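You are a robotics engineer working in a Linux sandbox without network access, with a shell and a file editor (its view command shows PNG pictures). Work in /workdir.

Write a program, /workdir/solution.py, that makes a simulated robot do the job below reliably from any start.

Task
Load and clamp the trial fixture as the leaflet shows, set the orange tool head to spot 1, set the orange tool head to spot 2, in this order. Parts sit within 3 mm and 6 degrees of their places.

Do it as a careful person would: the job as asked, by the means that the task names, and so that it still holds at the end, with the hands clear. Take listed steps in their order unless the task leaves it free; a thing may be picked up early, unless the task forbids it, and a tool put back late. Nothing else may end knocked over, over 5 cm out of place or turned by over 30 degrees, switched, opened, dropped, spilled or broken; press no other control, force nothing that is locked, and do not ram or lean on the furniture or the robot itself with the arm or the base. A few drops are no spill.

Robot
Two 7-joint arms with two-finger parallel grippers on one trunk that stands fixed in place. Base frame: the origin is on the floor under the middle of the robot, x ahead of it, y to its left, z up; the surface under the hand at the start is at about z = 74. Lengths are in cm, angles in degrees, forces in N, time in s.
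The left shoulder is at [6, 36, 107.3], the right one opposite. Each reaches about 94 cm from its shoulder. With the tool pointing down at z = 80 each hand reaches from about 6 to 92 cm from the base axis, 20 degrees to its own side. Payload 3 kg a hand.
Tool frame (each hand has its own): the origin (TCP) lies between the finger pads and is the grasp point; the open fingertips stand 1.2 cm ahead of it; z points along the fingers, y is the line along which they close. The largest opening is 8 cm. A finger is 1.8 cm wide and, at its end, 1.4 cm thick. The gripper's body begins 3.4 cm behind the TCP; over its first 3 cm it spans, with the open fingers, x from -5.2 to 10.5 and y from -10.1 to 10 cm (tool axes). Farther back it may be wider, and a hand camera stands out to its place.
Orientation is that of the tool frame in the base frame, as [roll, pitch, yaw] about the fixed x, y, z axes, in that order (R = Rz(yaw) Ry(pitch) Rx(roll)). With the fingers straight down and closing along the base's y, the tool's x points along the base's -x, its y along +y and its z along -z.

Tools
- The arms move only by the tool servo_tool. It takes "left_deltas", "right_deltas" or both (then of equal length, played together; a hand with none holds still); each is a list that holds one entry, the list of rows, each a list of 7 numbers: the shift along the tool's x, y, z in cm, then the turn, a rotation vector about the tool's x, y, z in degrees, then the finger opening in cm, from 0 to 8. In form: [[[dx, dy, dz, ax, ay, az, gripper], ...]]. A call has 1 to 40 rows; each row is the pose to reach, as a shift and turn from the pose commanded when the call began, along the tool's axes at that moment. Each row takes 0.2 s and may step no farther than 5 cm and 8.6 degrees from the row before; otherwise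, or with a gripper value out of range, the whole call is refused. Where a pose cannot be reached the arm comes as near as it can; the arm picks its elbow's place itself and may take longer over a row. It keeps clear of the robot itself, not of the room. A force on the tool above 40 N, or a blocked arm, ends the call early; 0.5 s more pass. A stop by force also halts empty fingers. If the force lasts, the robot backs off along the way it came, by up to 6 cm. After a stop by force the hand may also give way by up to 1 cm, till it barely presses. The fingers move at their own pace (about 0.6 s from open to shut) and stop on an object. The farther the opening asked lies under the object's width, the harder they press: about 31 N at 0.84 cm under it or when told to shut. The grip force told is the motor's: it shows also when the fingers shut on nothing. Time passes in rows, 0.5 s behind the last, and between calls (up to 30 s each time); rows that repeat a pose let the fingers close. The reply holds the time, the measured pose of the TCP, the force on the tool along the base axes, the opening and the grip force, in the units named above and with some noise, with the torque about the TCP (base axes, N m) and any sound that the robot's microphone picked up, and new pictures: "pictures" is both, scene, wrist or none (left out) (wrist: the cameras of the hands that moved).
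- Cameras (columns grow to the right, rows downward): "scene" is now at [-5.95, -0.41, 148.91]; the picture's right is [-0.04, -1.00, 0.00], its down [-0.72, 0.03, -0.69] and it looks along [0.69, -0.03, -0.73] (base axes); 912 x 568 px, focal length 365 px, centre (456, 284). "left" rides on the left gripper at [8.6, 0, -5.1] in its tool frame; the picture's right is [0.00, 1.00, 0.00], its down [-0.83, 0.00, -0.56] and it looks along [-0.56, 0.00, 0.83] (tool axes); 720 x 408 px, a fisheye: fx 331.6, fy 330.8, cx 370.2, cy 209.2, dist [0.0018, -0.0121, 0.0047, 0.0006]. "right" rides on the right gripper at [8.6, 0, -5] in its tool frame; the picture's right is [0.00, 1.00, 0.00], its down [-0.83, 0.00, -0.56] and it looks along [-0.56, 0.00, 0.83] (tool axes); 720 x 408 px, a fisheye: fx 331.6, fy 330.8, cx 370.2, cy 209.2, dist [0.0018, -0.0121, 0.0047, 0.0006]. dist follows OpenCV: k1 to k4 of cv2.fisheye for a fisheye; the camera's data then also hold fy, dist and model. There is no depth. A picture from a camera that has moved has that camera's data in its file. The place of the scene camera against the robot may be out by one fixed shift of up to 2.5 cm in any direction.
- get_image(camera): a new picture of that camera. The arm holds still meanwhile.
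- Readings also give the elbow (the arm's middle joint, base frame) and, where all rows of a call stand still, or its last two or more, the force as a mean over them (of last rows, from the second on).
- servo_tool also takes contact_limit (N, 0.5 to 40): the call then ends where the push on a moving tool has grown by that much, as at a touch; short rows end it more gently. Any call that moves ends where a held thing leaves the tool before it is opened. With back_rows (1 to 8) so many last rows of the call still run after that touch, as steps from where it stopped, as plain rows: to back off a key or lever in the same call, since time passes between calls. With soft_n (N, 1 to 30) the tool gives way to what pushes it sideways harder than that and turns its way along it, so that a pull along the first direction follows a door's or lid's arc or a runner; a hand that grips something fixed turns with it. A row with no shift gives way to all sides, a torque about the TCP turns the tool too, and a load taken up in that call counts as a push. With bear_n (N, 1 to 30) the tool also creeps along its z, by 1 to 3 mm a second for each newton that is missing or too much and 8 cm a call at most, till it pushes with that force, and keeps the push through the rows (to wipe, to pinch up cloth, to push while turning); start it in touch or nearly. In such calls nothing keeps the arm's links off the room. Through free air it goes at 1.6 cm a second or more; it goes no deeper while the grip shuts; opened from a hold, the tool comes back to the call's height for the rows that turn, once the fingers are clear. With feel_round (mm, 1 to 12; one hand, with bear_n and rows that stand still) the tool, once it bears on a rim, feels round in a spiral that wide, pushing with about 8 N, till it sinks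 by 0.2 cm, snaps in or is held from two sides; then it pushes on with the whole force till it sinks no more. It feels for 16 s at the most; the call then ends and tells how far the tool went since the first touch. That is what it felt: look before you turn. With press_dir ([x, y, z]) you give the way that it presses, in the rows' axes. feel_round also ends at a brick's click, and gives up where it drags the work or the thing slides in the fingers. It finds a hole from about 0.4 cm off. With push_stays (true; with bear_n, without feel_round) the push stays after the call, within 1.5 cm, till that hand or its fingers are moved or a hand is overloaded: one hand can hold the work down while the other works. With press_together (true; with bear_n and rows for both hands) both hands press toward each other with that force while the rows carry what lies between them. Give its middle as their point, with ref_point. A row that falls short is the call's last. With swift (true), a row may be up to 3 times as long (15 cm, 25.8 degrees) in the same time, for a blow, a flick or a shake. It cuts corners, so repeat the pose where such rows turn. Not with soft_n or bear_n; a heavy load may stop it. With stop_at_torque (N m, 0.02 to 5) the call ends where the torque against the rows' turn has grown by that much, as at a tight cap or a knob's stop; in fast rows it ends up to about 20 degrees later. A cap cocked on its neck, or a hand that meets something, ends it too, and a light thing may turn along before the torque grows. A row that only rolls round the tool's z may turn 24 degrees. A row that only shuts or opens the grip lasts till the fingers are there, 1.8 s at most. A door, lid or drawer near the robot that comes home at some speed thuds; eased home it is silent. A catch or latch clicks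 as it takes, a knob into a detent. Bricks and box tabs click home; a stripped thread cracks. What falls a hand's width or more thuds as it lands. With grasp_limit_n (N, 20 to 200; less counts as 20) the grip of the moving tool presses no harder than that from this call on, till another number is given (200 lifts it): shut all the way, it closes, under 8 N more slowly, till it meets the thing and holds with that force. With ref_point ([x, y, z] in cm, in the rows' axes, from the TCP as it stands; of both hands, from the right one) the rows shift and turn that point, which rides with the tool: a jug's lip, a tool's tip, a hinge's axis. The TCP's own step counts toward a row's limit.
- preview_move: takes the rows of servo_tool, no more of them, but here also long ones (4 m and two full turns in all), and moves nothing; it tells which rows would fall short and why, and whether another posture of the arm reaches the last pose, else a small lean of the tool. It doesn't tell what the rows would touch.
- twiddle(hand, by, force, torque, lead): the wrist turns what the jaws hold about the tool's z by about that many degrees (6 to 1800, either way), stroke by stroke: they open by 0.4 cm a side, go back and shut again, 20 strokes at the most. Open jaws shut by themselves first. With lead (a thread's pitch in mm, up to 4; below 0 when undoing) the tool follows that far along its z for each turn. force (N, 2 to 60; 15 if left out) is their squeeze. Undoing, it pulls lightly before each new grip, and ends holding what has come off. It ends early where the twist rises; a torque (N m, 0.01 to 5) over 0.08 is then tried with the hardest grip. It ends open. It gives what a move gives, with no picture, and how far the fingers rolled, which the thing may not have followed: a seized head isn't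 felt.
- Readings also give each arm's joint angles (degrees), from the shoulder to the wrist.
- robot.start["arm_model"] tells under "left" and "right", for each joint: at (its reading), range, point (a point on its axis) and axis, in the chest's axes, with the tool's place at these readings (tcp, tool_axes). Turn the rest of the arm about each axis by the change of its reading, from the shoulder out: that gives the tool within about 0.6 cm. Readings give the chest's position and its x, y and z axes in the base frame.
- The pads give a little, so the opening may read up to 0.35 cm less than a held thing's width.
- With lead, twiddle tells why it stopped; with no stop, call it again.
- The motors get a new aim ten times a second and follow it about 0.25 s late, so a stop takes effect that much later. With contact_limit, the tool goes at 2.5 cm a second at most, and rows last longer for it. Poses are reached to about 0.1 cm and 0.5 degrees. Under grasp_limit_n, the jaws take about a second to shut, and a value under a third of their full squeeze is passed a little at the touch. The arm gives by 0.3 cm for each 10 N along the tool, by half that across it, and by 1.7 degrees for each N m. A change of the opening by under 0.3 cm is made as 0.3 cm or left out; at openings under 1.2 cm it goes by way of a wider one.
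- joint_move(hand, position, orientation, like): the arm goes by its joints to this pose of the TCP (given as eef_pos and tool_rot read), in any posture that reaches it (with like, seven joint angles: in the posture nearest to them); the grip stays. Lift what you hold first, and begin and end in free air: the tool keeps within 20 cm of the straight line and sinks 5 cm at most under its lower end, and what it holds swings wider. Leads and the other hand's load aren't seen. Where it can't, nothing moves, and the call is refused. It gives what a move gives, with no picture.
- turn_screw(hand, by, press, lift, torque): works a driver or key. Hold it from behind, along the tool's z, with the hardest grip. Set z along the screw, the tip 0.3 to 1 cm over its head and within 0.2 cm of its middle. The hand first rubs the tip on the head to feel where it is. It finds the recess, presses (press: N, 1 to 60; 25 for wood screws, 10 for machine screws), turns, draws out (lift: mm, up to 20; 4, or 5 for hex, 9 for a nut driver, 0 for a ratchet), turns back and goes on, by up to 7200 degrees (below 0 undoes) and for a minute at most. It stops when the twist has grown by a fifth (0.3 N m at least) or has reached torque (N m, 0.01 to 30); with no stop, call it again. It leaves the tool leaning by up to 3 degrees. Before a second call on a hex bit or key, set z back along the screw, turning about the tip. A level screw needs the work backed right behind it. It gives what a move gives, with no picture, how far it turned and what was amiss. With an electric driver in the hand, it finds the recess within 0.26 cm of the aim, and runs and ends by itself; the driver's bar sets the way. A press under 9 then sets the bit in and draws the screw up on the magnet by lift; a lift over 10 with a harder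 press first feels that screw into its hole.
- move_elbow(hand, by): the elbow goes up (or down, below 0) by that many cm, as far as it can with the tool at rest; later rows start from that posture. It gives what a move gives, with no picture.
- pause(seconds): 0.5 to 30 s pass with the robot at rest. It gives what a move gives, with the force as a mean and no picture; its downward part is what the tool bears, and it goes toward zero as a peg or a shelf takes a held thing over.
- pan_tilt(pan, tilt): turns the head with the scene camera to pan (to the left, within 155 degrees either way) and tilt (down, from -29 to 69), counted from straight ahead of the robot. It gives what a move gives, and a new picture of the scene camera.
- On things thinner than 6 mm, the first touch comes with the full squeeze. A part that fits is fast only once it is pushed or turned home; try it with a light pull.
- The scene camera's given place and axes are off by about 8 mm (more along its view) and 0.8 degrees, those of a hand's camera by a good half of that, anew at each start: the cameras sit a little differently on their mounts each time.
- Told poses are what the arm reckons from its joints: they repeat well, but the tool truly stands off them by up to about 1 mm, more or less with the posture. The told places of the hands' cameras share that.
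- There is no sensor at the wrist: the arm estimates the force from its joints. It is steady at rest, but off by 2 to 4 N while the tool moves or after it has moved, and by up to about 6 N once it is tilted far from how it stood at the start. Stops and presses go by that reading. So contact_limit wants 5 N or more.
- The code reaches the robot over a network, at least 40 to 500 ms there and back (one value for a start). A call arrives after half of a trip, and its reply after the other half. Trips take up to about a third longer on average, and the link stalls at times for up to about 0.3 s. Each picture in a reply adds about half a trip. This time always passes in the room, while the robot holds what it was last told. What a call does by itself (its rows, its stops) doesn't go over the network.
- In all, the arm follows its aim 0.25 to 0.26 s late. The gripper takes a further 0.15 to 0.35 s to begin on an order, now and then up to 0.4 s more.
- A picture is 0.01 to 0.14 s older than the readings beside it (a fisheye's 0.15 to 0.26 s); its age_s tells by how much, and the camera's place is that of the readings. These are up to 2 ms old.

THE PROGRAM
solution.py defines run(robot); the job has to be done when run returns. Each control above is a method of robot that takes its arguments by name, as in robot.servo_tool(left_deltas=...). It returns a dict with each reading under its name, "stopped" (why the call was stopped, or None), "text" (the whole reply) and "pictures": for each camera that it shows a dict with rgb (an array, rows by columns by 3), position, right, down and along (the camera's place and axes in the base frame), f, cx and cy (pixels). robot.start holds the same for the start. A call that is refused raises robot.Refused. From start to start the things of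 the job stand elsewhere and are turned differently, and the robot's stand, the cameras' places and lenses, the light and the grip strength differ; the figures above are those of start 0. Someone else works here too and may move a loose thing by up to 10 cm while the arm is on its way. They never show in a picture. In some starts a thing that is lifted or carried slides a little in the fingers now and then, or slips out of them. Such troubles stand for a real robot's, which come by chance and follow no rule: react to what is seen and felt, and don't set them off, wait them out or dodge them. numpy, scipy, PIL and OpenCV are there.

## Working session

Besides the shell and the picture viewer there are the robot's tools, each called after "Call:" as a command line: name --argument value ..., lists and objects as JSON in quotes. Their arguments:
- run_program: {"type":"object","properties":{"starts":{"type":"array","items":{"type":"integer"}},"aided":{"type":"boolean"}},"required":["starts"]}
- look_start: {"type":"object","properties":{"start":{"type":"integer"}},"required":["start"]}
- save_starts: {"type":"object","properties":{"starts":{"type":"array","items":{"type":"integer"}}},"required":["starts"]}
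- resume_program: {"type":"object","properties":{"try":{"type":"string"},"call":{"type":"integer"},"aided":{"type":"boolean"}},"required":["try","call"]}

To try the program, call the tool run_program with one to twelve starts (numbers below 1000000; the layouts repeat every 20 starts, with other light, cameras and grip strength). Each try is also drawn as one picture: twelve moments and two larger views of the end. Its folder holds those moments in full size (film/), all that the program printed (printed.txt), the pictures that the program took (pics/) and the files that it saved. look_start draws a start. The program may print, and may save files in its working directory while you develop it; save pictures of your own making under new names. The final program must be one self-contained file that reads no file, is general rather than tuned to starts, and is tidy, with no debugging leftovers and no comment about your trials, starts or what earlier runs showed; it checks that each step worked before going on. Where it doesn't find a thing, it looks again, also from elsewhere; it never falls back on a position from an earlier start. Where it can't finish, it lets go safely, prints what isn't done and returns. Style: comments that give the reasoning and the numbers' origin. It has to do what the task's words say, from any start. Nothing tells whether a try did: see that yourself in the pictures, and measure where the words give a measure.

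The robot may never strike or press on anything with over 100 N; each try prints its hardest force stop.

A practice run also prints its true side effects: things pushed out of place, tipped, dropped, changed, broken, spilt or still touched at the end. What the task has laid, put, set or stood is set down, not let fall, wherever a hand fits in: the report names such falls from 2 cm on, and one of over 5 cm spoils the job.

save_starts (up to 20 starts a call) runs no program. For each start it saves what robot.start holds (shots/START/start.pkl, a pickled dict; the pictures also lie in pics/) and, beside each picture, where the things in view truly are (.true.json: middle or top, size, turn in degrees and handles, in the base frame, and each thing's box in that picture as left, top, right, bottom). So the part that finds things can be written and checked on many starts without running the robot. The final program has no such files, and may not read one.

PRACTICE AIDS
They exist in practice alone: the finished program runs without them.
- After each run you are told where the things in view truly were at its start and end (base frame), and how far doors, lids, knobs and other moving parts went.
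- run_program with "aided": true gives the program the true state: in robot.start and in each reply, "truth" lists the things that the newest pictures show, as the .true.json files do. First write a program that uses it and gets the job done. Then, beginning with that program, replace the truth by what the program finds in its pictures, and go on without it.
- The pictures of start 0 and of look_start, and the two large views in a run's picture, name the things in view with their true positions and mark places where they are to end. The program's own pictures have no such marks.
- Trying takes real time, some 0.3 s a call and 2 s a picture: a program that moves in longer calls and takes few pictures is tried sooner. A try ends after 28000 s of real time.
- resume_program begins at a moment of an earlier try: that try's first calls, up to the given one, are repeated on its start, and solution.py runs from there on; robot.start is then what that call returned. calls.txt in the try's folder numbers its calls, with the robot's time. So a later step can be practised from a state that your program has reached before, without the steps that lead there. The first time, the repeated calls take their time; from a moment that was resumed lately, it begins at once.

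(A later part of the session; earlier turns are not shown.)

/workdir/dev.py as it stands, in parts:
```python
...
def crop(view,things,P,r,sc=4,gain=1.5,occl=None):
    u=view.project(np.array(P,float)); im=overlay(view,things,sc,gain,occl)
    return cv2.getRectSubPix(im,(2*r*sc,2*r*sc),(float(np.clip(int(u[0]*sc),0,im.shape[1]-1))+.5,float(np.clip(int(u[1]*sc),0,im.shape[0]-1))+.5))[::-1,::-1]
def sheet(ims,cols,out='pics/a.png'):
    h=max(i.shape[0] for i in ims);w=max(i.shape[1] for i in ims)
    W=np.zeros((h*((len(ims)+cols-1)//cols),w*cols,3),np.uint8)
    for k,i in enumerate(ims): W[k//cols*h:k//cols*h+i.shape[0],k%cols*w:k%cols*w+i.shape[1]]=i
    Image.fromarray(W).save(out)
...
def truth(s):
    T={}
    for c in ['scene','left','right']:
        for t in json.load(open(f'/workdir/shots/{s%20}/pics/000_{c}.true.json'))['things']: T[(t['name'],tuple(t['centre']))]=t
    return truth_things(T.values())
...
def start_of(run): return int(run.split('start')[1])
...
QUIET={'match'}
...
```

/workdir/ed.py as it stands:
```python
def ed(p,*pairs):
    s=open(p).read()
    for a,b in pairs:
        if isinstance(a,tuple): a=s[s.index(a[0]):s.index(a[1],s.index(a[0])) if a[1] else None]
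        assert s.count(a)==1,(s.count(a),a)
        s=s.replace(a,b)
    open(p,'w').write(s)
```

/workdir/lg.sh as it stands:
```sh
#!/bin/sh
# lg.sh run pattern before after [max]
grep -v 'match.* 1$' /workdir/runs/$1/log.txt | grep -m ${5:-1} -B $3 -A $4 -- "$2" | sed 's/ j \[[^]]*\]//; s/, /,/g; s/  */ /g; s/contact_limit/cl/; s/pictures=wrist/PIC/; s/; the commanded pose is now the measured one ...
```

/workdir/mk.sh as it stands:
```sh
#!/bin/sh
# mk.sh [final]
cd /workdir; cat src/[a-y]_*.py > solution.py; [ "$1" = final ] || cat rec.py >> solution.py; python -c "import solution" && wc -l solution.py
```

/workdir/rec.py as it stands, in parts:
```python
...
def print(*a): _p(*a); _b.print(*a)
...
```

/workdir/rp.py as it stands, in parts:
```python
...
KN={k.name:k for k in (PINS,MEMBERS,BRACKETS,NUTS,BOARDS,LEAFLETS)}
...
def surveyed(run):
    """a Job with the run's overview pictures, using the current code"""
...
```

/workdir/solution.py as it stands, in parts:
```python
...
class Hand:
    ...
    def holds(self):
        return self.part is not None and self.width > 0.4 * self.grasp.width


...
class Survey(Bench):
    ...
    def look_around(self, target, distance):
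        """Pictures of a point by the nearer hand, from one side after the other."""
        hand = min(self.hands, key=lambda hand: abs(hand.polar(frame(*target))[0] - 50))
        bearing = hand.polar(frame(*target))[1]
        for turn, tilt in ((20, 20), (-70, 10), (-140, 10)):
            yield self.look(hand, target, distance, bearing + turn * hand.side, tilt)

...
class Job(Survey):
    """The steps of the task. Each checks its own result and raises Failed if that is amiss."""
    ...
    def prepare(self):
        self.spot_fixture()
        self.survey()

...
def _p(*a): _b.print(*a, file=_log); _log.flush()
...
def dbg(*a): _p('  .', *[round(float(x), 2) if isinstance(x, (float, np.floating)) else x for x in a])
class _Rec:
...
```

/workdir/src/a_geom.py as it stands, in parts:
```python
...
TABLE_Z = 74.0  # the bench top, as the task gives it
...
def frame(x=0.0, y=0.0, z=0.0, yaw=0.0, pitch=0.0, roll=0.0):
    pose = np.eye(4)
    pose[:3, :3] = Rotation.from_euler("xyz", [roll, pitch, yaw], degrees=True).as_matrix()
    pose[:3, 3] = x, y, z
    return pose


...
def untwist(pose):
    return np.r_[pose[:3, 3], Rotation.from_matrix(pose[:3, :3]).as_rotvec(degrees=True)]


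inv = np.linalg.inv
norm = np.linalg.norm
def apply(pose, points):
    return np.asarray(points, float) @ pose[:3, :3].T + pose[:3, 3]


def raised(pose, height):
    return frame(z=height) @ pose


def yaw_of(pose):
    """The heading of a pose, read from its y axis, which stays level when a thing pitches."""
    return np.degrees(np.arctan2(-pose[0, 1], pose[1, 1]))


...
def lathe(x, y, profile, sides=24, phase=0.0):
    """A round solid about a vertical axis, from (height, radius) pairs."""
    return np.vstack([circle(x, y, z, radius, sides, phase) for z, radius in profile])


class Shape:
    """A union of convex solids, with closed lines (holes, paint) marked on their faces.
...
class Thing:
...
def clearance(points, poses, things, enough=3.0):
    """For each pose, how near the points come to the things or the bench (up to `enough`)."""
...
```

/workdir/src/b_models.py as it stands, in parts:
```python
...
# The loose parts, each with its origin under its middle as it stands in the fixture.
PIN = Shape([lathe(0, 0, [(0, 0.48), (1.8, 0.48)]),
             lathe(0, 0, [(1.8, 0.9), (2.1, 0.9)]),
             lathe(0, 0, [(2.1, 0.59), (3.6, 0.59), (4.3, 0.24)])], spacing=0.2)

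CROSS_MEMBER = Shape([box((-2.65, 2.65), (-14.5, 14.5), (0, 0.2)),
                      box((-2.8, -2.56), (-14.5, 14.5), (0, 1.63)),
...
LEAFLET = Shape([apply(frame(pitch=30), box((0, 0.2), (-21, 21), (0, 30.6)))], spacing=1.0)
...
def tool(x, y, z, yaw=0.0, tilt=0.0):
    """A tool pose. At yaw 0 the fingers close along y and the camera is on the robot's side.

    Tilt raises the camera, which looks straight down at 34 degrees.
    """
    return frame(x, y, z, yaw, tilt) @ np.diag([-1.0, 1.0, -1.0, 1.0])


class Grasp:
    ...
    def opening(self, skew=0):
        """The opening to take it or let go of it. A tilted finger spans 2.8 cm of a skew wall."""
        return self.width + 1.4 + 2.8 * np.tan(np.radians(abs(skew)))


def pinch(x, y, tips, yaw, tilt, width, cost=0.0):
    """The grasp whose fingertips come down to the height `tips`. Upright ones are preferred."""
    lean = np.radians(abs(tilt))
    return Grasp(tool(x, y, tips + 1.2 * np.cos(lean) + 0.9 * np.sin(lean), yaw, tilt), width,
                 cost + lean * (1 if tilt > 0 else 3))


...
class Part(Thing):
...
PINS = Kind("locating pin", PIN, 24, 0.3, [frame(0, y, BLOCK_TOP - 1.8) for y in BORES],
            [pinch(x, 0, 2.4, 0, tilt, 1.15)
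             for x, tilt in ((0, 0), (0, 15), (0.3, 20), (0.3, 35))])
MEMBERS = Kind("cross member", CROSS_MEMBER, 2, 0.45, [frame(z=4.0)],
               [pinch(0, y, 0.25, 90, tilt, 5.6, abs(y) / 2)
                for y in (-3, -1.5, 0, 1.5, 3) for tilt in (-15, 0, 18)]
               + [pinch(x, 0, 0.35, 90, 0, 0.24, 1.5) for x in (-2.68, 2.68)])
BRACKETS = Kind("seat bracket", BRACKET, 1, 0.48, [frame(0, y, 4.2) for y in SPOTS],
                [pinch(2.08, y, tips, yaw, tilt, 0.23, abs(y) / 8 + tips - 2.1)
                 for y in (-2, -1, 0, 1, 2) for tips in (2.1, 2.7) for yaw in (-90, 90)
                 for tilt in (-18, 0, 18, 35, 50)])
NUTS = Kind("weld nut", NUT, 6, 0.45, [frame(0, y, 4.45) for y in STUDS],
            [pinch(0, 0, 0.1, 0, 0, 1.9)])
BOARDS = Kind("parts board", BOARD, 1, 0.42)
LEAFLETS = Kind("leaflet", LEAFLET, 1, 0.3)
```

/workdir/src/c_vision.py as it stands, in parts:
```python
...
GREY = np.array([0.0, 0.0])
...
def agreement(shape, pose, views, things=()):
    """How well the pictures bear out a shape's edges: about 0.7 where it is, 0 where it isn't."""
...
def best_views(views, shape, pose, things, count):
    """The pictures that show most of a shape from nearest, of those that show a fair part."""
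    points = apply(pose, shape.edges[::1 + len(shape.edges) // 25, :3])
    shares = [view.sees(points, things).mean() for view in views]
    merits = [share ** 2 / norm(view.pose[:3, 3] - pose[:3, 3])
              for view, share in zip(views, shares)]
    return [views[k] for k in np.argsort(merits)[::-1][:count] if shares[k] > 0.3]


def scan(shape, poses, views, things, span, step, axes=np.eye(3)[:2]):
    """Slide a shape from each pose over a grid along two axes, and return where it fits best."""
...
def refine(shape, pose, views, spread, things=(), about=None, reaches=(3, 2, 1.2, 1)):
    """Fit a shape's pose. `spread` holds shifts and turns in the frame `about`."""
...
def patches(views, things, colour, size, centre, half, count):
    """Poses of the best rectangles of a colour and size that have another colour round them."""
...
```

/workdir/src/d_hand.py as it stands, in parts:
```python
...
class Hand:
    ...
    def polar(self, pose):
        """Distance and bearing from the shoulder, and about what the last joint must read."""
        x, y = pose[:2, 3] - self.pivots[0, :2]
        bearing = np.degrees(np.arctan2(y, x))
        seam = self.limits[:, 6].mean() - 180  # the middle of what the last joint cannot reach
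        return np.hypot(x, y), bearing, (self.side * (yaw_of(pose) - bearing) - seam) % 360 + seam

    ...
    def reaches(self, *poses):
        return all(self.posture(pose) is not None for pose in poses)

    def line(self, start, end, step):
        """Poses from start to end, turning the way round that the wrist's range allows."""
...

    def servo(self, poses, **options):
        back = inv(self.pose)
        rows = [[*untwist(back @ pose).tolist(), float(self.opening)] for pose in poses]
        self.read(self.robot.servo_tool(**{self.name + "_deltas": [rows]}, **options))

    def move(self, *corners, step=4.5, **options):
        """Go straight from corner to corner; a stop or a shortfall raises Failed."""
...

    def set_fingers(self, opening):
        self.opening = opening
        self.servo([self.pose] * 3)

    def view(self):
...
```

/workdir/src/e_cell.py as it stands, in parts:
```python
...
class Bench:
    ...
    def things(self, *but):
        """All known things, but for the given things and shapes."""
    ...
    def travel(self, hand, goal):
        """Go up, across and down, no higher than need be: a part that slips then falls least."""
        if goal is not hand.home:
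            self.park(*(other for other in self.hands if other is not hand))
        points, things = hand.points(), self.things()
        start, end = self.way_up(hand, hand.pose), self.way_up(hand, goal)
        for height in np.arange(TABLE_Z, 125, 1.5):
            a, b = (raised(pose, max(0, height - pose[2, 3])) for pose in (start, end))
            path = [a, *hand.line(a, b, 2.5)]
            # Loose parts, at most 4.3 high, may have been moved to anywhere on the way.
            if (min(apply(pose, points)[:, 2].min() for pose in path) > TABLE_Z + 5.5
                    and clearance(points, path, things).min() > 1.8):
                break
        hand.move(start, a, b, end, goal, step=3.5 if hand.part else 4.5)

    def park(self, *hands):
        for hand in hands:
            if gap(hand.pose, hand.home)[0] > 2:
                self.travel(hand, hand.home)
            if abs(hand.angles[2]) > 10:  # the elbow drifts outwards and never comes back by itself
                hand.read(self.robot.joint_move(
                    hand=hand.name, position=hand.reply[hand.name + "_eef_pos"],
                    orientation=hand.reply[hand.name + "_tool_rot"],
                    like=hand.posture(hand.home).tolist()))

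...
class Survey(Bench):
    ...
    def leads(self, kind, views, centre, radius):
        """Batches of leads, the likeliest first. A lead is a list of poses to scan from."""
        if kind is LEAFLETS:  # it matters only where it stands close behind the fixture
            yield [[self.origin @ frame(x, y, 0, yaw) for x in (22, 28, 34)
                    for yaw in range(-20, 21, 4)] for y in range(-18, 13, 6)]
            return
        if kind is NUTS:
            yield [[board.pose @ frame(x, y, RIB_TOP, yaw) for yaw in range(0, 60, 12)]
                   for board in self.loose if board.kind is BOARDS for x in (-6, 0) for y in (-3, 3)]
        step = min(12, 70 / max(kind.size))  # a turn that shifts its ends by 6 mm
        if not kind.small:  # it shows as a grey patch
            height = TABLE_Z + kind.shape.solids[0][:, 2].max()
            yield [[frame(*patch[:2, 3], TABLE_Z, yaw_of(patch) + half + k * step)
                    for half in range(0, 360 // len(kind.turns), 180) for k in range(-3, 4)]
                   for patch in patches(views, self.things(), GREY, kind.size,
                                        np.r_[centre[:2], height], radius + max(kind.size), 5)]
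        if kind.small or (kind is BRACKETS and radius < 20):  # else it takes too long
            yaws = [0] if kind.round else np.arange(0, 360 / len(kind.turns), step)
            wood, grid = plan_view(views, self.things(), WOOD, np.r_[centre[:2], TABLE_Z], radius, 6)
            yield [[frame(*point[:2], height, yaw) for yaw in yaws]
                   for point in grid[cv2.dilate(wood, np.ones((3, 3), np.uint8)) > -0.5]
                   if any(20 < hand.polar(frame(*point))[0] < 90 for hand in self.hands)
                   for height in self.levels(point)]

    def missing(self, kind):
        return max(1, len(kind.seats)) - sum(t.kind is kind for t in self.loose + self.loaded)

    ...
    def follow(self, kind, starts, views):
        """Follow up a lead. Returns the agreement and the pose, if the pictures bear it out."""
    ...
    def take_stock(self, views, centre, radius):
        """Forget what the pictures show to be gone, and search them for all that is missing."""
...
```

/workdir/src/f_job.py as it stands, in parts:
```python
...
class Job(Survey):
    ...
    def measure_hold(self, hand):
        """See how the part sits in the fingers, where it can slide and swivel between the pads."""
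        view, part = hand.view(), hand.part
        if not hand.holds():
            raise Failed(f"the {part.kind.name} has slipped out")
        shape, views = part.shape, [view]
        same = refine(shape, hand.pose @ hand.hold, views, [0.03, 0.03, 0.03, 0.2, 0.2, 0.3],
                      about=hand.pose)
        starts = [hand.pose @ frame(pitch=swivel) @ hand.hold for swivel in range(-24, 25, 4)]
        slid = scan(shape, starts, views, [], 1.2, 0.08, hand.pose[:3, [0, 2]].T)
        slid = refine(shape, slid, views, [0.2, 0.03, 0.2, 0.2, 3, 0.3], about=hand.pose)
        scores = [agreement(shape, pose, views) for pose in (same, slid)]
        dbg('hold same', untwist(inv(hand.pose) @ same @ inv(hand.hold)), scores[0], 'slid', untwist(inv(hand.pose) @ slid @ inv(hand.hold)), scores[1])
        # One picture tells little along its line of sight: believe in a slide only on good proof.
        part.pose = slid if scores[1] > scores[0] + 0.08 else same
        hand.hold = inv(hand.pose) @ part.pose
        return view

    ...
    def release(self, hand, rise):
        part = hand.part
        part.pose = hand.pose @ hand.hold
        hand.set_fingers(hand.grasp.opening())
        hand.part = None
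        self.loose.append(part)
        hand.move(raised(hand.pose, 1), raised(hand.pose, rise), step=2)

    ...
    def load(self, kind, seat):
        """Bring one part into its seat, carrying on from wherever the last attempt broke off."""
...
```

View /workdir/start0/pics/000_scene.png

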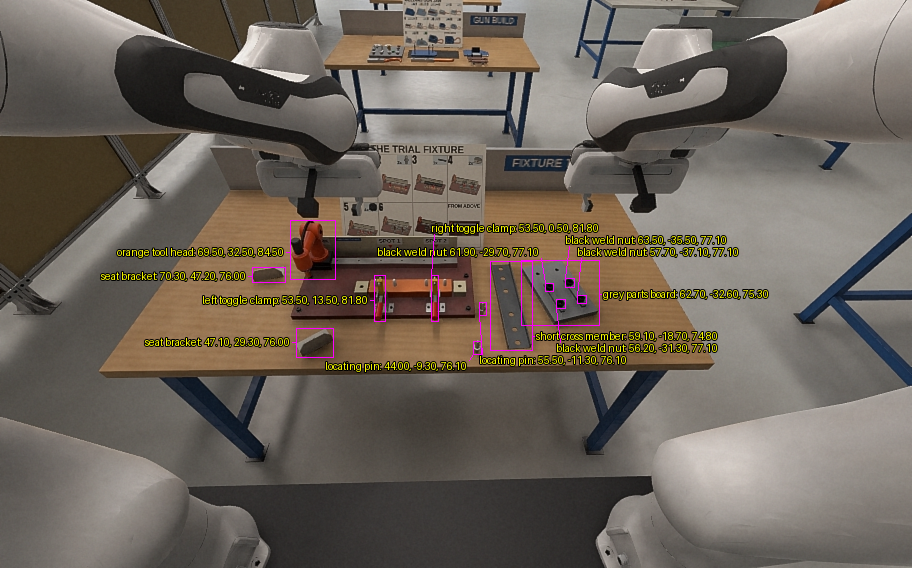

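```bash
cd /workdir && cp -r src src_009 && python - <<'E'
from ed import ed
ed('src/b_models.py',
(('PIN = Shape(','CROSS_MEMBER ='),'''PIN = Shape([lathe(0, 0, [(0, 0.48), (1.8, 0.48)]),
             lathe(0, 0, [(1.8, 0.88), (2.2, 0.88)]),
             lathe(0, 0, [(2.2, 0.59), (3.68, 0.59), (4.3, 0.25)])], spacing=0.2)

'''),
('[pinch(0, 0, 0.1, 0, 0, 1.9)]','[pinch(0, 0, 0.15, 0, 0, 1.9)]'))
ed('src/c_vision.py',
('''    return [views[k] for k in np.argsort(merits)[::-1][:count] if shares[k] > 0.3]''',
'''    fair = 0.1 if shape is LEAFLET else 0.3  # pictures of the bench show only the leaflet's foot
    return [views[k] for k in np.argsort(merits)[::-1][:count] if shares[k] > fair]'''))
ed('src/d_hand.py',
('''    def servo(self, poses''','''    def bend(self, start, end):
        """Corners from start to end that stay within reach, and the poses along that way.

        A tilted tool swings the wrist outwards as it turns, so the way may have to bend inwards.
        """
        straight = [start, *self.line(start, end, 2.5)]
        if self.reaches(start, end) and not self.reaches(*straight[::2]):
            middle = straight[len(straight) // 2]
            distance, bearing, _ = self.polar(middle)
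            for radius in np.linspace(distance, 45, 5)[1:]:
                via = frame(*apply(frame(yaw=bearing), [radius - distance, 0, 0])) @ middle
                path = [start, *self.line(start, via, 2.5), *self.line(via, end, 2.5)]
                if self.reaches(*path[::2]):
                    return [start, via, end], path
        return [start, end], straight

    def servo(self, poses'''),
('''    def set_fingers(self, opening):
        self.opening = opening
        self.servo([self.pose] * 3)
''','''    def set_fingers(self, opening, lift=0.0):
        self.opening = opening
        self.servo([raised(self.pose, lift)] * 3)
'''))
ed('src/e_cell.py',
(('            a, b = (raised(pose','    def park'),'''            a, b = (raised(pose, max(0, height - pose[2, 3])) for pose in (start, end))
            # Loose parts, at most 4.3 high, may have been moved to anywhere on the way.
            if min(apply(pose, points)[:, 2].min() for pose in (a, b)) > TABLE_Z + 5.5:
                corners, path = hand.bend(a, b)
                if clearance(points, path, things).min() > 1.8:
                    break
        hand.move(start, *corners, end, goal, step=3.5 if hand.part else 4.5)

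'''),
(('            yield [[frame(*patch[:2, 3]','        if kind.small or (kind'),'''            leads = [[frame(*patch[:2, 3], TABLE_Z, yaw_of(patch) + half + k * step)
                      for half in range(0, 360 // len(kind.turns), 180) for k in range(-3, 4)]
                     for patch in patches(views, self.things(), GREY, kind.size,
                                          np.r_[centre[:2], height], radius + max(kind.size), 48)]
            for first in range(0, len(leads), 8):  # the floor beside the bench is grey too
                yield leads[first:first + 8]
'''))
ed('src/f_job.py',
(('        starts = [hand.pose @ frame(pitch=swivel)','        scores = [agreement'),'''        # A part slides down by its weight. Of a small one, a single picture cannot tell a slide
        # along the line of sight, so only large ones are also searched for along the pads.
        plumb = tool(*hand.pose[:3, 3], yaw_of(hand.pose))
        along = 0.15 if part.kind.small else 1
        starts = [hand.pose @ frame(pitch=swivel) @ hand.hold for swivel in range(-24, 25, 4)]
        slid = scan(shape, starts, views, [], 1.2, 0.08, (plumb[:3, [0, 2]] * [along, 1]).T)
        slid = refine(shape, slid, views, [0.2 * along, 0.03, 0.2, 0.2, 3, 0.3], about=plumb)
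'''),
('''        # One picture tells little along its line of sight: believe in a slide only on good proof.
        part.pose = slid if scores[1] > scores[0] + 0.08 else same
''','''        part.pose = slid if scores[1] > scores[0] + 0.08 else same  # more freedom always gains a bit
'''),
('''        hand.set_fingers(hand.grasp.opening())
''','''        hand.set_fingers(hand.grasp.opening(), lift=0.2)  # which takes the push off the fingertips
'''))
E
cat > t24.py <<'E'
from rp import *
for run in sys.argv[1:]:
    job=surveyed(run); t0=time.time(); QUIET.add('stock'); job.take_stock(job.overview, apply(job.origin,[0,-12,0]),72)
    t=truth(start_of(run)); L=[p for p in job.loose if p.kind is LEAFLETS]
    print(run,round(time.time()-t0),[job.missing(k) for k in KN.values()], L and untwist(L[0].pose)[[0,1,5]], t.get('leaflet',{}).get('centre'),t.get('leaflet',{}).get('yaw'),flush=True)
E
(OMP_NUM_THREADS=1 python t24.py 009_start59 009_start44 009_start51 009_start43 009_start46 009_start49 009_start50 009_start52 > o1 2>&1 &  OMP_NUM_THREADS=1 python t24.py 009_start53 009_start54 009_start55 009_start56 008_start20 008_start22 008_start31 008_start37 > o2 2>&1; wait; cat o1 o2)
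```

```text
009_start59 20 [0, 0, 0, 0, 0, 0] [78.38  1.31  3.89] None None
009_start44 19 [0, 0, 0, 0, 0, 0] [ 83.32   7.52 -16.35] None None
009_start51 20 [1, 0, 0, 0, 0, 0] [84.11 -0.7  16.7 ] None None
009_start43 18 [0, 0, 0, 0, 0, 0] [ 83.24 -16.86  14.82] None None
009_start46 19 [0, 0, 0, 0, 0, 0] [93.65 15.3  -1.77] None None
009_start49 23 [0, 0, 0, 0, 0, 0] [86.25 11.63  0.21] None None
009_start50 24 [0, 0, 0, 0, 0, 0] [ 88.59   5.08 -11.42] None None
009_start52 25 [0, 0, 0, 0, 0, 0] [87.39 14.35 11.43] [96.3, 16.5, 87.3] -79.0
009_start53 18 [0, 0, 0, 0, 0, 0] [81.26  4.34  3.37] None None
009_start54 19 [0, 0, 0, 0, 0, 0] [93.74 10.59 -4.45] [103.0, 9.7, 87.3] -95.0
009_start55 23 [0, 0, 0, 0, 0, 0] [72.05 13.83 -1.14] [81.6, 13.6, 87.3] -93.0
009_start56 19 [0, 0, 0, 0, 0, 0] [93.11  8.02  0.89] None None
008_start20 22 [0, 0, 0, 0, 0, 0] [85.53  7.96  0.09] None None
008_start22 26 [0, 0, 0, 0, 0, 0] [ 77.21  21.3  -15.41] None None
008_start31 29 [0, 0, 0, 0, 0, 0] [84.01  0.14 16.7 ] None None
008_start37 23 [0, 0, 0, 0, 0, 0] [91.85 10.96  4.21] None None
```

```bash
cd /workdir && (OMP_NUM_THREADS=1 python fake.py 10 0 > o1 2>&1 & OMP_NUM_THREADS=1 python fake.py 12 4 > o2 2>&1; wait; cat o1 o2); python - <<'E'
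import pickle,numpy as np
s=pickle.load(open('/workdir/shots/0/start.pkl','rb'))
print(s['arm_model']['left']['range'],s['arm_model']['right']['range'])
E
./lg.sh 009_start54 'left the tool' 3 22; ./lg.sh 009_start44 'left the tool' 3 16
```

```text
10 13s c133 r976 p36 (0.83, 37, 22, 26, 'cross member') | pin l -75 t0 > -120 | pin r 30 t0 > 90 | mem r 14 t18 (0,0,s0,c2.3) > 90 | bra l -147 t35 (2.08,2,s0,c1.5) > 90 | bra r -173 t35 (2.08,-2,s24,c3.9) > -90 | nut r 10 > 0 | nut r 1 > 0 | nut r 27 > 0 | nut r 44 > 0
0 11s c131 r906 p36 (0.83, 37, 23, 27, 'cross member') | pin l -75 t0 > -120 | pin r 60 t0 > 90 | mem r 3 t0 (0,0,s0,c0.4) > 90 | bra l 104 t35 (2.08,-2,s0,c1.8) > -90 | bra l -53 t35 (2.08,2,s0,c1.0) > 90 | nut r 15 > 0 | nut r 6 > 0 | nut r 32 > 0 | nut r 49 > 0
12 12s c147 r1064 p39 (0.83, 37, 24, 28, 'cross member') | pin l -75 t0 > -120 | pin r 15 t0 > 90 | mem r -3 t0 (0,0,s0,c0.4) > 90 | bra l -106 t35 (2.08,-2,s0,c1.4) > -90 | bra r -174 t35 (2.08,-2,s24,c3.3) > -90 | nut r 15 ASIDE -14.0 -17.0 | nut l -60 > 0 | nut r 6 > 0 | nut r 32 > 0 | nut r 49 > 0
4 11s c147 r1028 p39 (0.82, 40, 25, 29, 'cross member') | pin l 180 t20 > 60 | pin r 60 t0 > 90 | mem l 7 t0 (0,0,s0,c0.9) > -90 | bra l -102 t35 (2.08,-2,s0,c1.3) > -90 | bra l -104 t-18 (2.08,2,s0,c2.7) > -90 | nut r -13 ASIDE -14.0 -17.0 | nut l -60 > 0 | nut r 38 > 0 | nut r 21 > 0 | nut r 4 > 0
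[[-164.0, 164.0], [-99.0, 99.0], [-164.0, 164.0], [6.0, 174.0], [-164.0, 164.0], [-33.0, 179.0], [-209.0, 119.0]] [[-164.0, 164.0], [-99.0, 99.0], [-164.0, 164.0], [6.0, 174.0], [-164.0, 164.0], [-33.0, 179.0], [-209.0, 119.0]]
 # 41 137.9 r [69.37,-43.78,77.78] [179.6,-15.0,-164.7] w 2.58 f [-0.2,0.4,2.8] cl=6 
 # 42 139.8 r [69.36,-43.81,77.79] [179.6,-15.0,-164.8] w 1.1 f [-0.2,0.7,3.1] 
 # 43 141.6 r [69.4,-43.83,78.85] [179.6,-15.0,-164.8] w 1.1 f [0.2,0.7,1.5] 
 # 44 145.7 r [68.56,-21.27,87.56] [179.8,-15.5,-101.6] w 0.0 f [0.5,-0.5,3.5] row 16 the held thing left the tool 
load locating pin 1: the right arm stopped short: row 16 the held thing left the tool
 # 45 150.4 r [68.72,-21.23,93.53] [179.7,-19.9,173.4] w 7.96 f [-0.8,-1.1,2.0] 
 # 46 151.6 r [68.71,-21.23,93.52] [179.7,-19.9,173.5] w 7.96 f [-0.8,-1.1,2.0] PIC 
 # 47 156.3 r [68.18,-24.27,93.23] [179.9,-10.2,-96.7] w 7.96 f [0.5,-1.4,0.9] 
 # 48 157.4 r [68.18,-24.26,93.23] [179.9,-10.2,-96.8] w 7.96 f [0.4,-1.3,1.0] PIC 
 . match parts board [ 65.02 -30.5 73.98 0. -0. -0.01] 0.68 2 0.6
 . match cross member [ 72.98 -18.06 73.98 -0. -0. 96.11] 0.72 2 0.6
 . match weld nut [ 65.02 -27.52 76.55 0. -0. 34.09] 0.57 2 0.6
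 . match weld nut [ 59.02 -33.5 76.56 0. -0. 16.91] 0.61 2 0.6
 . match weld nut [ 65.01 -33.51 76.56 0. -0. 51.21] 0.63 2 0.6
 . match weld nut [ 59.02 -27.52 76.55 0. -0. -0.1 ] 0.59 2 0.6
 . match locating pin [ 84.94 -26.28 74.01 0. -0. 0. ] 0.56 2 0.6
 . stock ('eaflet',93.8,10.5,74.0,-4.7) (' board',65.0,-30.5,74.0,-0.0) ('member',73.0,-18.1,74.0,96.1) ('racket',51.2,10.8,73.9,72.1) ('racket',58.6,47.0,74.0,-154.3) ('ld nut',65.0,-27.5,7
 . choose locating pin 6.39 right [0. 0. 3.79] [ 68.94 -26.15 79.5 ] yaw 30.0 tilt 15.0 2.55
 # 49 164.0 r [68.92,-26.18,87.5] [179.9,-15.1,-150.1] w 2.6 f [0.1,0.9,3.6] 
 # 50 165.2 r [68.92,-26.17,87.5] [179.9,-15.1,-150.0] w 2.6 f [0.1,0.8,3.6] PIC 
 . match locating pin [ 68.94 -26.12 75.71 -0. -0. 0. ] 0.52 1 1.2
 # 51 167.4 r [68.9,-26.2,82.55] [179.9,-15.1,-150.0] w 2.6 f [0.1,-0.6,2.8] 
 # 52 168.6 r [68.89,-26.19,82.56] [179.9,-15.1,-150.0] w 2.6 f [0.1,-0.5,2.8] PIC 
 . match locating pin [ 68.95 -26.11 75.71 -0. -0. 0. ] 0.66 1 0.4
 # 53 171.5 r [69.0,-26.09,79.42] [-179.9,-14.7,-150.0] w 2.6 f [1.1,-1.0,3.2] cl=6 
 # 54 173.4 r [68.99,-26.1,79.43] [-179.9,-14.7,-150.1] w 1.1 f [1.1,-1.1,3.2] 
 # 122 341.9 r [56.79,-25.07,77.86] [180.0,0.0,166.7] w 1.85 f [1.1,1.1,3.0] 
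 # 123 343.5 r [56.76,-25.11,78.99] [180.0,0.0,166.7] w 1.85 f [1.4,-0.4,-0.8] 
 . aside [45.01 -8.02 74. -0. 0. 59.94] 2
 # 124 348.4 r [45.02,-8.01,81.5] [-179.8,-0.3,-120.0] w 0.0 f [2.2,-3.4,1.0] row 17 the held thing left the tool 
load weld nut 1: the right arm stopped short: row 17 the held thing left the tool
 # 125 352.7 r [39.99,-56.01,106.01] [179.8,-0.1,-180.0] w 0.0 f [1.6,2.2,-1.7] 
 # 126 357.4 r [44.6,-7.61,92.73] [-179.8,-19.8,-164.6] w 7.94 f [0.7,-0.5,1.0] 
 # 127 358.4 r [44.6,-7.64,92.74] [-179.9,-19.8,-164.6] w 7.94 f [0.8,-0.7,1.3] PIC 
 # 128 362.7 r [40.23,-55.96,106.11] [-179.8,-0.2,-179.5] w 7.94 f [1.4,1.4,0.3] 
 # 129 367.4 r [45.7,-11.4,92.77] [-179.9,-10.1,-74.8] w 7.94 f [-0.3,-1.2,1.0] 
 # 130 368.4 r [45.71,-11.44,92.78] [-179.9,-10.1,-74.9] w 7.94 f [-0.2,-1.2,1.0] PIC 
 . stock (' board',61.9,-29.4,74.0,-13.2) ('ld nut',62.6,-26.5,76.6,20.7) ('ld nut',55.4,-30.9,76.6,1.8) ('ld nut',61.2,-32.3,76.6,41.0) ('ld nut',45.7,-8.8,74.0,-3.8)
 . choose weld nut 3.17 left [0. 0. 1.3] [45.68 -8.82 75.28] yaw -63.79 tilt 0.0 3.3
 # 131 374.8 r [40.18,-56.06,105.82] [179.7,0.0,-179.5] w 7.94 f [0.3,0.0,1.6] 
 # 132 380.2 l [45.59,-8.86,83.31] [179.8,0.1,116.4] w 3.31 f [-0.2,0.5,-0.8] 
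 # 133 381.3 l [45.6,-8.84,83.31] [179.8,0.1,116.5] w 3.31 f [-0.2,0.4,-0.7] PIC 
 . match weld nut [45.64 -8.78 73.97 0. -0. -3.41] 0.65 1 1.2
 # 134 383.4 l [45.65,-8.82,78.28] [-179.6,-0.2,116.5] w 3.31 f [-1.5,1.1,0.1] 
 # 135 384.4 l [45.64,-8.81,78.29] [-179.6,-0.2,116.5] w 3.31 f [-1.4,1.0,0.2] PIC 
 . match weld nut [45.66 -8.8 73.95 -0. -0. -3.66] 0.7 1 0.4
```

```bash
cd /workdir && grep stock runs/009_start51/log.txt | cut -c1-700; grep 'match locating' runs/009_start51/log.txt | head -5; cat > t25.py <<'E'
from rp import *
run=sys.argv[1]; job=surveyed(run); job.take_stock(job.overview, apply(job.origin,[0,-12,0]),72)
t=truth(start_of(run)); ims=[]
for p in t['pin']:
    th=[x for x in job.things() if getattr(x,'kind',0) is not PINS]
    sh=best_views(job.overview,PIN,p,th,4); q=refine(PIN,p,sh,[1,1,.02,.01,.01,.001],th)
    print(p[:3,3],q[:3,3],[job.overview.index(v) for v in sh],[round(agreement(PIN,q,[v],th),2) for v in sh],clearance(PINS.skin,[q],th))
    ims+=[crop(v,[Thing(PIN,q)],apply(q,[0,0,2]),35,3,occl=th) for v in sh]
sheet(ims,4)
E
python t25.py 009_start51
```

```text
  . stock ('eaflet', 84.1, -0.7, 74.0, 16.6) (' board', 51.6, -34.2, 74.0, 3.8) ('member', 57.1, -21.3, 74.0, 83.6) ('racket', 43.6, 10.9, 74.0, -30.1) ('racket', 42.0, 1.0, 74.0, -84.8) ('ld nut', 51.7, -37.2, 76.5, 55.0) ('ld nut', 45.3, -31.6, 76.6, 4.9) ('ld nut', 51.3, -31.2, 76.5, 38.1) ('ld nut', 45.7, -37.6, 76.5, 21.1) ('ng pin', 48.5, -2.1, 74.0, -0.0)
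  . stock ('eaflet', 84.1, -0.7, 74.0, 16.6) (' board', 51.6, -34.2, 74.0, 3.9) ('member', 57.2, -21.2, 74.0, 83.6) ('racket', 43.6, 11.0, 74.0, -30.1) ('racket', 42.0, 1.0, 74.0, -84.9) ('ld nut', 51.8, -37.2, 76.5, 53.3) ('ld nut', 45.4, -31.6, 76.6, 4.2) ('ld nut', 51.4, -31.2, 76.5, 39.6) ('ld nut', 45.8, -37.6, 76.5, 21.6) ('ng pin', 48.6, -2.0, 74.0, -0.0) ('ng pin', 47.6, -48.3, 74.0, 0.0)
  . match locating pin [ 11.53 -24.12  74.     0.    -0.     0.  ] 0.09 2 1
  . match locating pin [25.76 39.47 74.    0.    0.    0.  ] 0.14 2 1
  . match locating pin [ 34.77 -38.72  74.     0.    -0.    -0.  ] 0.08 4 1
  . match locating pin [ 34.78 -25.98  74.    -0.     0.    -0.  ] 0.12 4 1
  . match locating pin [ 34.81 -23.43  74.     0.     0.    -0.  ] 0.1 4 1
  . stock ('eaflet', 84.1, -0.7, 74.1, 16.7) (' board', 51.6, -34.2, 74.0, 3.8) ('member', 57.1, -21.3, 74.0, 83.6) ('racket', 43.6, 10.9, 74.0, -30.1) ('racket', 42.0, 1.0, 74.0, -84.8) ('ld nut', 51.7, -37.2, 76.5, 55.0) ('ld nut', 45.3, -31.6, 76.6, 4.9) ('ld nut', 51.3, -31.2, 76.5, 38.1) ('ld nut', 45.7, -37.6, 76.5, 21.1) ('ng pin', 48.6, -2.1, 74.0, -0.0)
[48.5 -2.1 74. ] [48.55 -2.07 73.98] [1, 8, 9, 2] [np.float64(0.31), np.float64(0.34), np.float64(0.36), np.float64(0.41)] [-0.02]
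[ 47.5 -48.3  74. ] [ 47.58 -48.35  73.98] [13, 11, 7, 8] [np.float64(0.4), np.float64(0.21), np.float64(0.16), np.float64(0.07)] [-0.02]
```

View /workdir/pics/a.png

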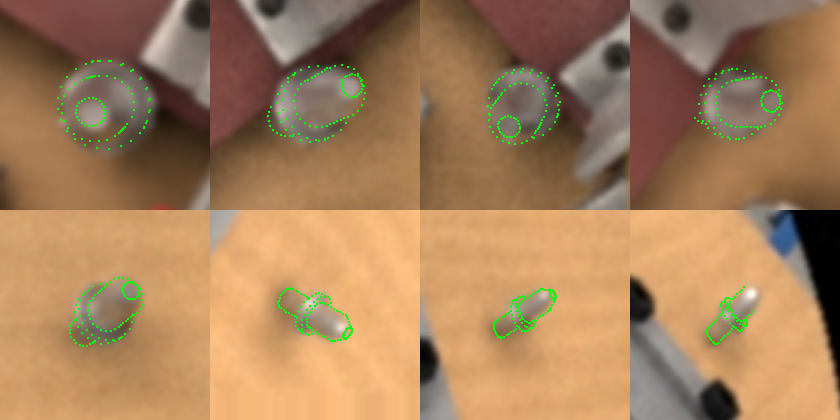

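```bash
cd /workdir && cat > t26.py <<'E'
from rp import *
import dev
QUIET.add('stock')
for run in sys.argv[1:]:
    job=surveyed(run); t=truth(start_of(run))
    K={'bracket':BRACKETS,'nut':NUTS,'cross':MEMBERS,'board':BOARDS}
    job.loose=[Part(K[k],p) for k in K for p in t[k]]; PINS.proof=0.1
    F=[f for b in job.leads(PINS,job.overview,apply(job.origin,[0,-12,0]),72) for s in b for f in [job.follow(PINS,s,job.overview)] if f]
    th=job.things()
    def alt(p):
        sh=best_views(job.overview,PIN,p,th,4); return round(float(agreement(PIN,p,sh[:2],th)),2)
    real=[max([(round(float(s),2),alt(p)) for s,p in F if norm(p[:3,3]-q[:3,3])<1],default=0) for q in t['pin']]
    false=sorted({(round(float(s),2),alt(p),*apply(inv(job.origin),p[:3,3]).round().tolist()) for s,p in F if min(norm(p[:3,3]-q[:3,3]) for q in t['pin'])>2.5},reverse=True)[:2]
    print(run,real,false,flush=True)
E
(OMP_NUM_THREADS=1 python t26.py 009_start59 009_start44 009_start51 009_start43 009_start46 009_start49 009_start50 009_start52 > o1 2>&1 &  OMP_NUM_THREADS=1 python t26.py 009_start53 009_start54 009_start55 009_start56 008_start20 008_start22 008_start31 008_start37 > o2 2>&1; wait; cat o1 o2)
```

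```text
009_start59 [(0.46, 0.41), (0.55, 0.6)] [(0.15, 0.22, -1.0, -31.0, 3.0), (0.15, 0.19, -1.0, 11.0, 4.0)]
009_start44 [(0.62, 0.5), (0.38, 0.4)] [(0.25, 0.25, -5.0, 6.0, 2.0), (0.19, 0.27, -1.0, -38.0, 3.0)]
009_start51 [(0.38, 0.34), (0.29, 0.34)] [(0.17, 0.22, -10.0, -34.0, 3.0), (0.15, 0.15, -12.0, 11.0, -0.0)]
009_start43 [(0.5, 0.47), (0.59, 0.64)] [(0.24, 0.24, 31.0, -38.0, 0.0), (0.19, 0.27, -2.0, -44.0, 3.0)]
009_start46 [(0.53, 0.44), (0.54, 0.45)] [(0.23, 0.28, -5.0, 6.0, 2.0), (0.15, 0.15, -22.0, 43.0, -0.0)]
009_start49 [(0.44, 0.48), (0.63, 0.76)] [(0.17, 0.26, -6.0, -34.0, 3.0), (0.16, 0.22, -9.0, -33.0, 3.0)]
009_start50 [(0.57, 0.64), (0.51, 0.54)] [(0.18, 0.15, 28.0, -22.0, 0.0), (0.16, 0.14, -14.0, 9.0, 0.0)]
009_start52 [(0.5, 0.49), (0.51, 0.52)] [(0.16, 0.22, -2.0, -38.0, 3.0), (0.16, 0.19, -1.0, 11.0, 4.0)]
009_start53 [(0.35, 0.35), (0.42, 0.42)] [(0.18, 0.05, -15.0, 6.0, -0.0), (0.15, 0.27, -2.0, -34.0, 3.0)]
009_start54 [(0.52, 0.57), (0.47, 0.49)] [(0.18, 0.28, -3.0, -35.0, 3.0), (0.18, 0.27, -3.0, -35.0, 3.0)]
009_start55 [(0.52, 0.54), (0.58, 0.67)] [(0.18, -0.0, -5.0, 5.0, 2.0), (0.16, 0.21, 30.0, -8.0, -0.0)]
009_start56 [(0.47, 0.48), (0.51, 0.51)] [(0.2, 0.32, -3.0, -35.0, 3.0), (0.2, 0.31, -3.0, -35.0, 3.0)]
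008_start20 [(0.59, 0.66), (0.58, 0.58)] [(0.2, 0.32, 8.0, 40.0, 0.0), (0.16, 0.2, 22.0, 10.0, 0.0)]
008_start22 [(0.62, 0.62), (0.55, 0.62)] [(0.16, -0.02, 24.0, 38.0, -0.0), (0.15, 0.14, 37.0, -27.0, -0.0)]
008_start31 [(0.63, 0.65), (0.49, 0.51)] [(0.18, 0.16, -13.0, 9.0, -0.0), (0.16, 0.04, 26.0, 38.0, -0.0)]
008_start37 [(0.5, 0.53), (0.5, 0.5)] [(0.2, 0.3, -3.0, -35.0, 3.0), (0.19, 0.3, -3.0, -35.0, 3.0)]
```

```bash
cd /workdir && cat > drop.py <<'E'


# ---- practice only: let go of a carried part at a random row, to test the recovery
import random as _random
class _Drop:
    def __init__(s, rec, chance):
        s._r = rec; s.start = rec.start; s.Refused = rec.Refused; s.chance = chance; s.count = {}
        s.rng = _random.Random(str(rec.start['left_eef_pos']) + str(int(np.asarray(rec.start['pictures']['left']['rgb']).sum())))
    def __getattr__(s, name): return getattr(s._r, name)
    def servo_tool(s, **kw):
        h = 'left' if 'left_deltas' in kw else 'right'; rows = kw[h + '_deltas'][0]
        hand = s.job.hands[h == 'right']
        if len(kw) == 1 and len(rows) > 9 and hand.holds() and hand.opening == 0 and max(norm(r[:3]) for r in rows) > 7 and s.rng.random() < s.chance(hand.part.kind, s.count.get(hand.part.kind, 0)):
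            s.count[hand.part.kind] = s.count.get(hand.part.kind, 0) + 1
            k = s.rng.randrange(1, len(rows) - 1); w = min(8, hand.width + 2)
            rows = rows[:k] + [r[:6] + [w] for r in (rows + rows[-1:] * 4)[k:k + 4]]
            s._r.servo_tool(**{h + '_deltas': [rows]})
            r = dict(s._r.servo_tool(**{h + '_deltas': [[[0] * 7] * 3]})); r['stopped'] = 'TEST DROP'
            _p('  . DROP', hand.part.kind.name, k)
            return r
        return s._r.servo_tool(**kw)
E
cat > exp1.py <<'E'
def run(robot):
    global _log
    _log = open('log.txt', 'w')
    rb = _Drop(_Rec(robot), lambda kind, n: n < {PINS: 3, MEMBERS: 1, BRACKETS: 4, NUTS: 7}[kind])
    job = rb.job = Job(rb); job.prepare(); gone = {}
    def search(kind, last):
        if last is not None:
            views = list(job.look_around(np.r_[last[:2], TABLE_Z + 1], 27)); job.take_stock(views, last, 12); job.last_seen = None
            dbg('searched', kind.name, job.missing(kind))
    job.search = search
    for kind in (PINS, MEMBERS, BRACKETS, NUTS):
        for seat in kind.seats:
            for _ in range(9):
                if kind is NUTS and rb.count.get(kind, 0) >= 7 and not any(h.part for h in job.hands): return
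                try: job.load(kind, seat); break
                except (Failed, rb.Refused) as e:
                    _p('setback', e)
                    if 'is found' in str(e):
                        if kind is MEMBERS: return
                        break
E
./mk.sh && cat drop.py exp1.py >> solution.py && python -c "import solution"
```

```text
1434 solution.py
```

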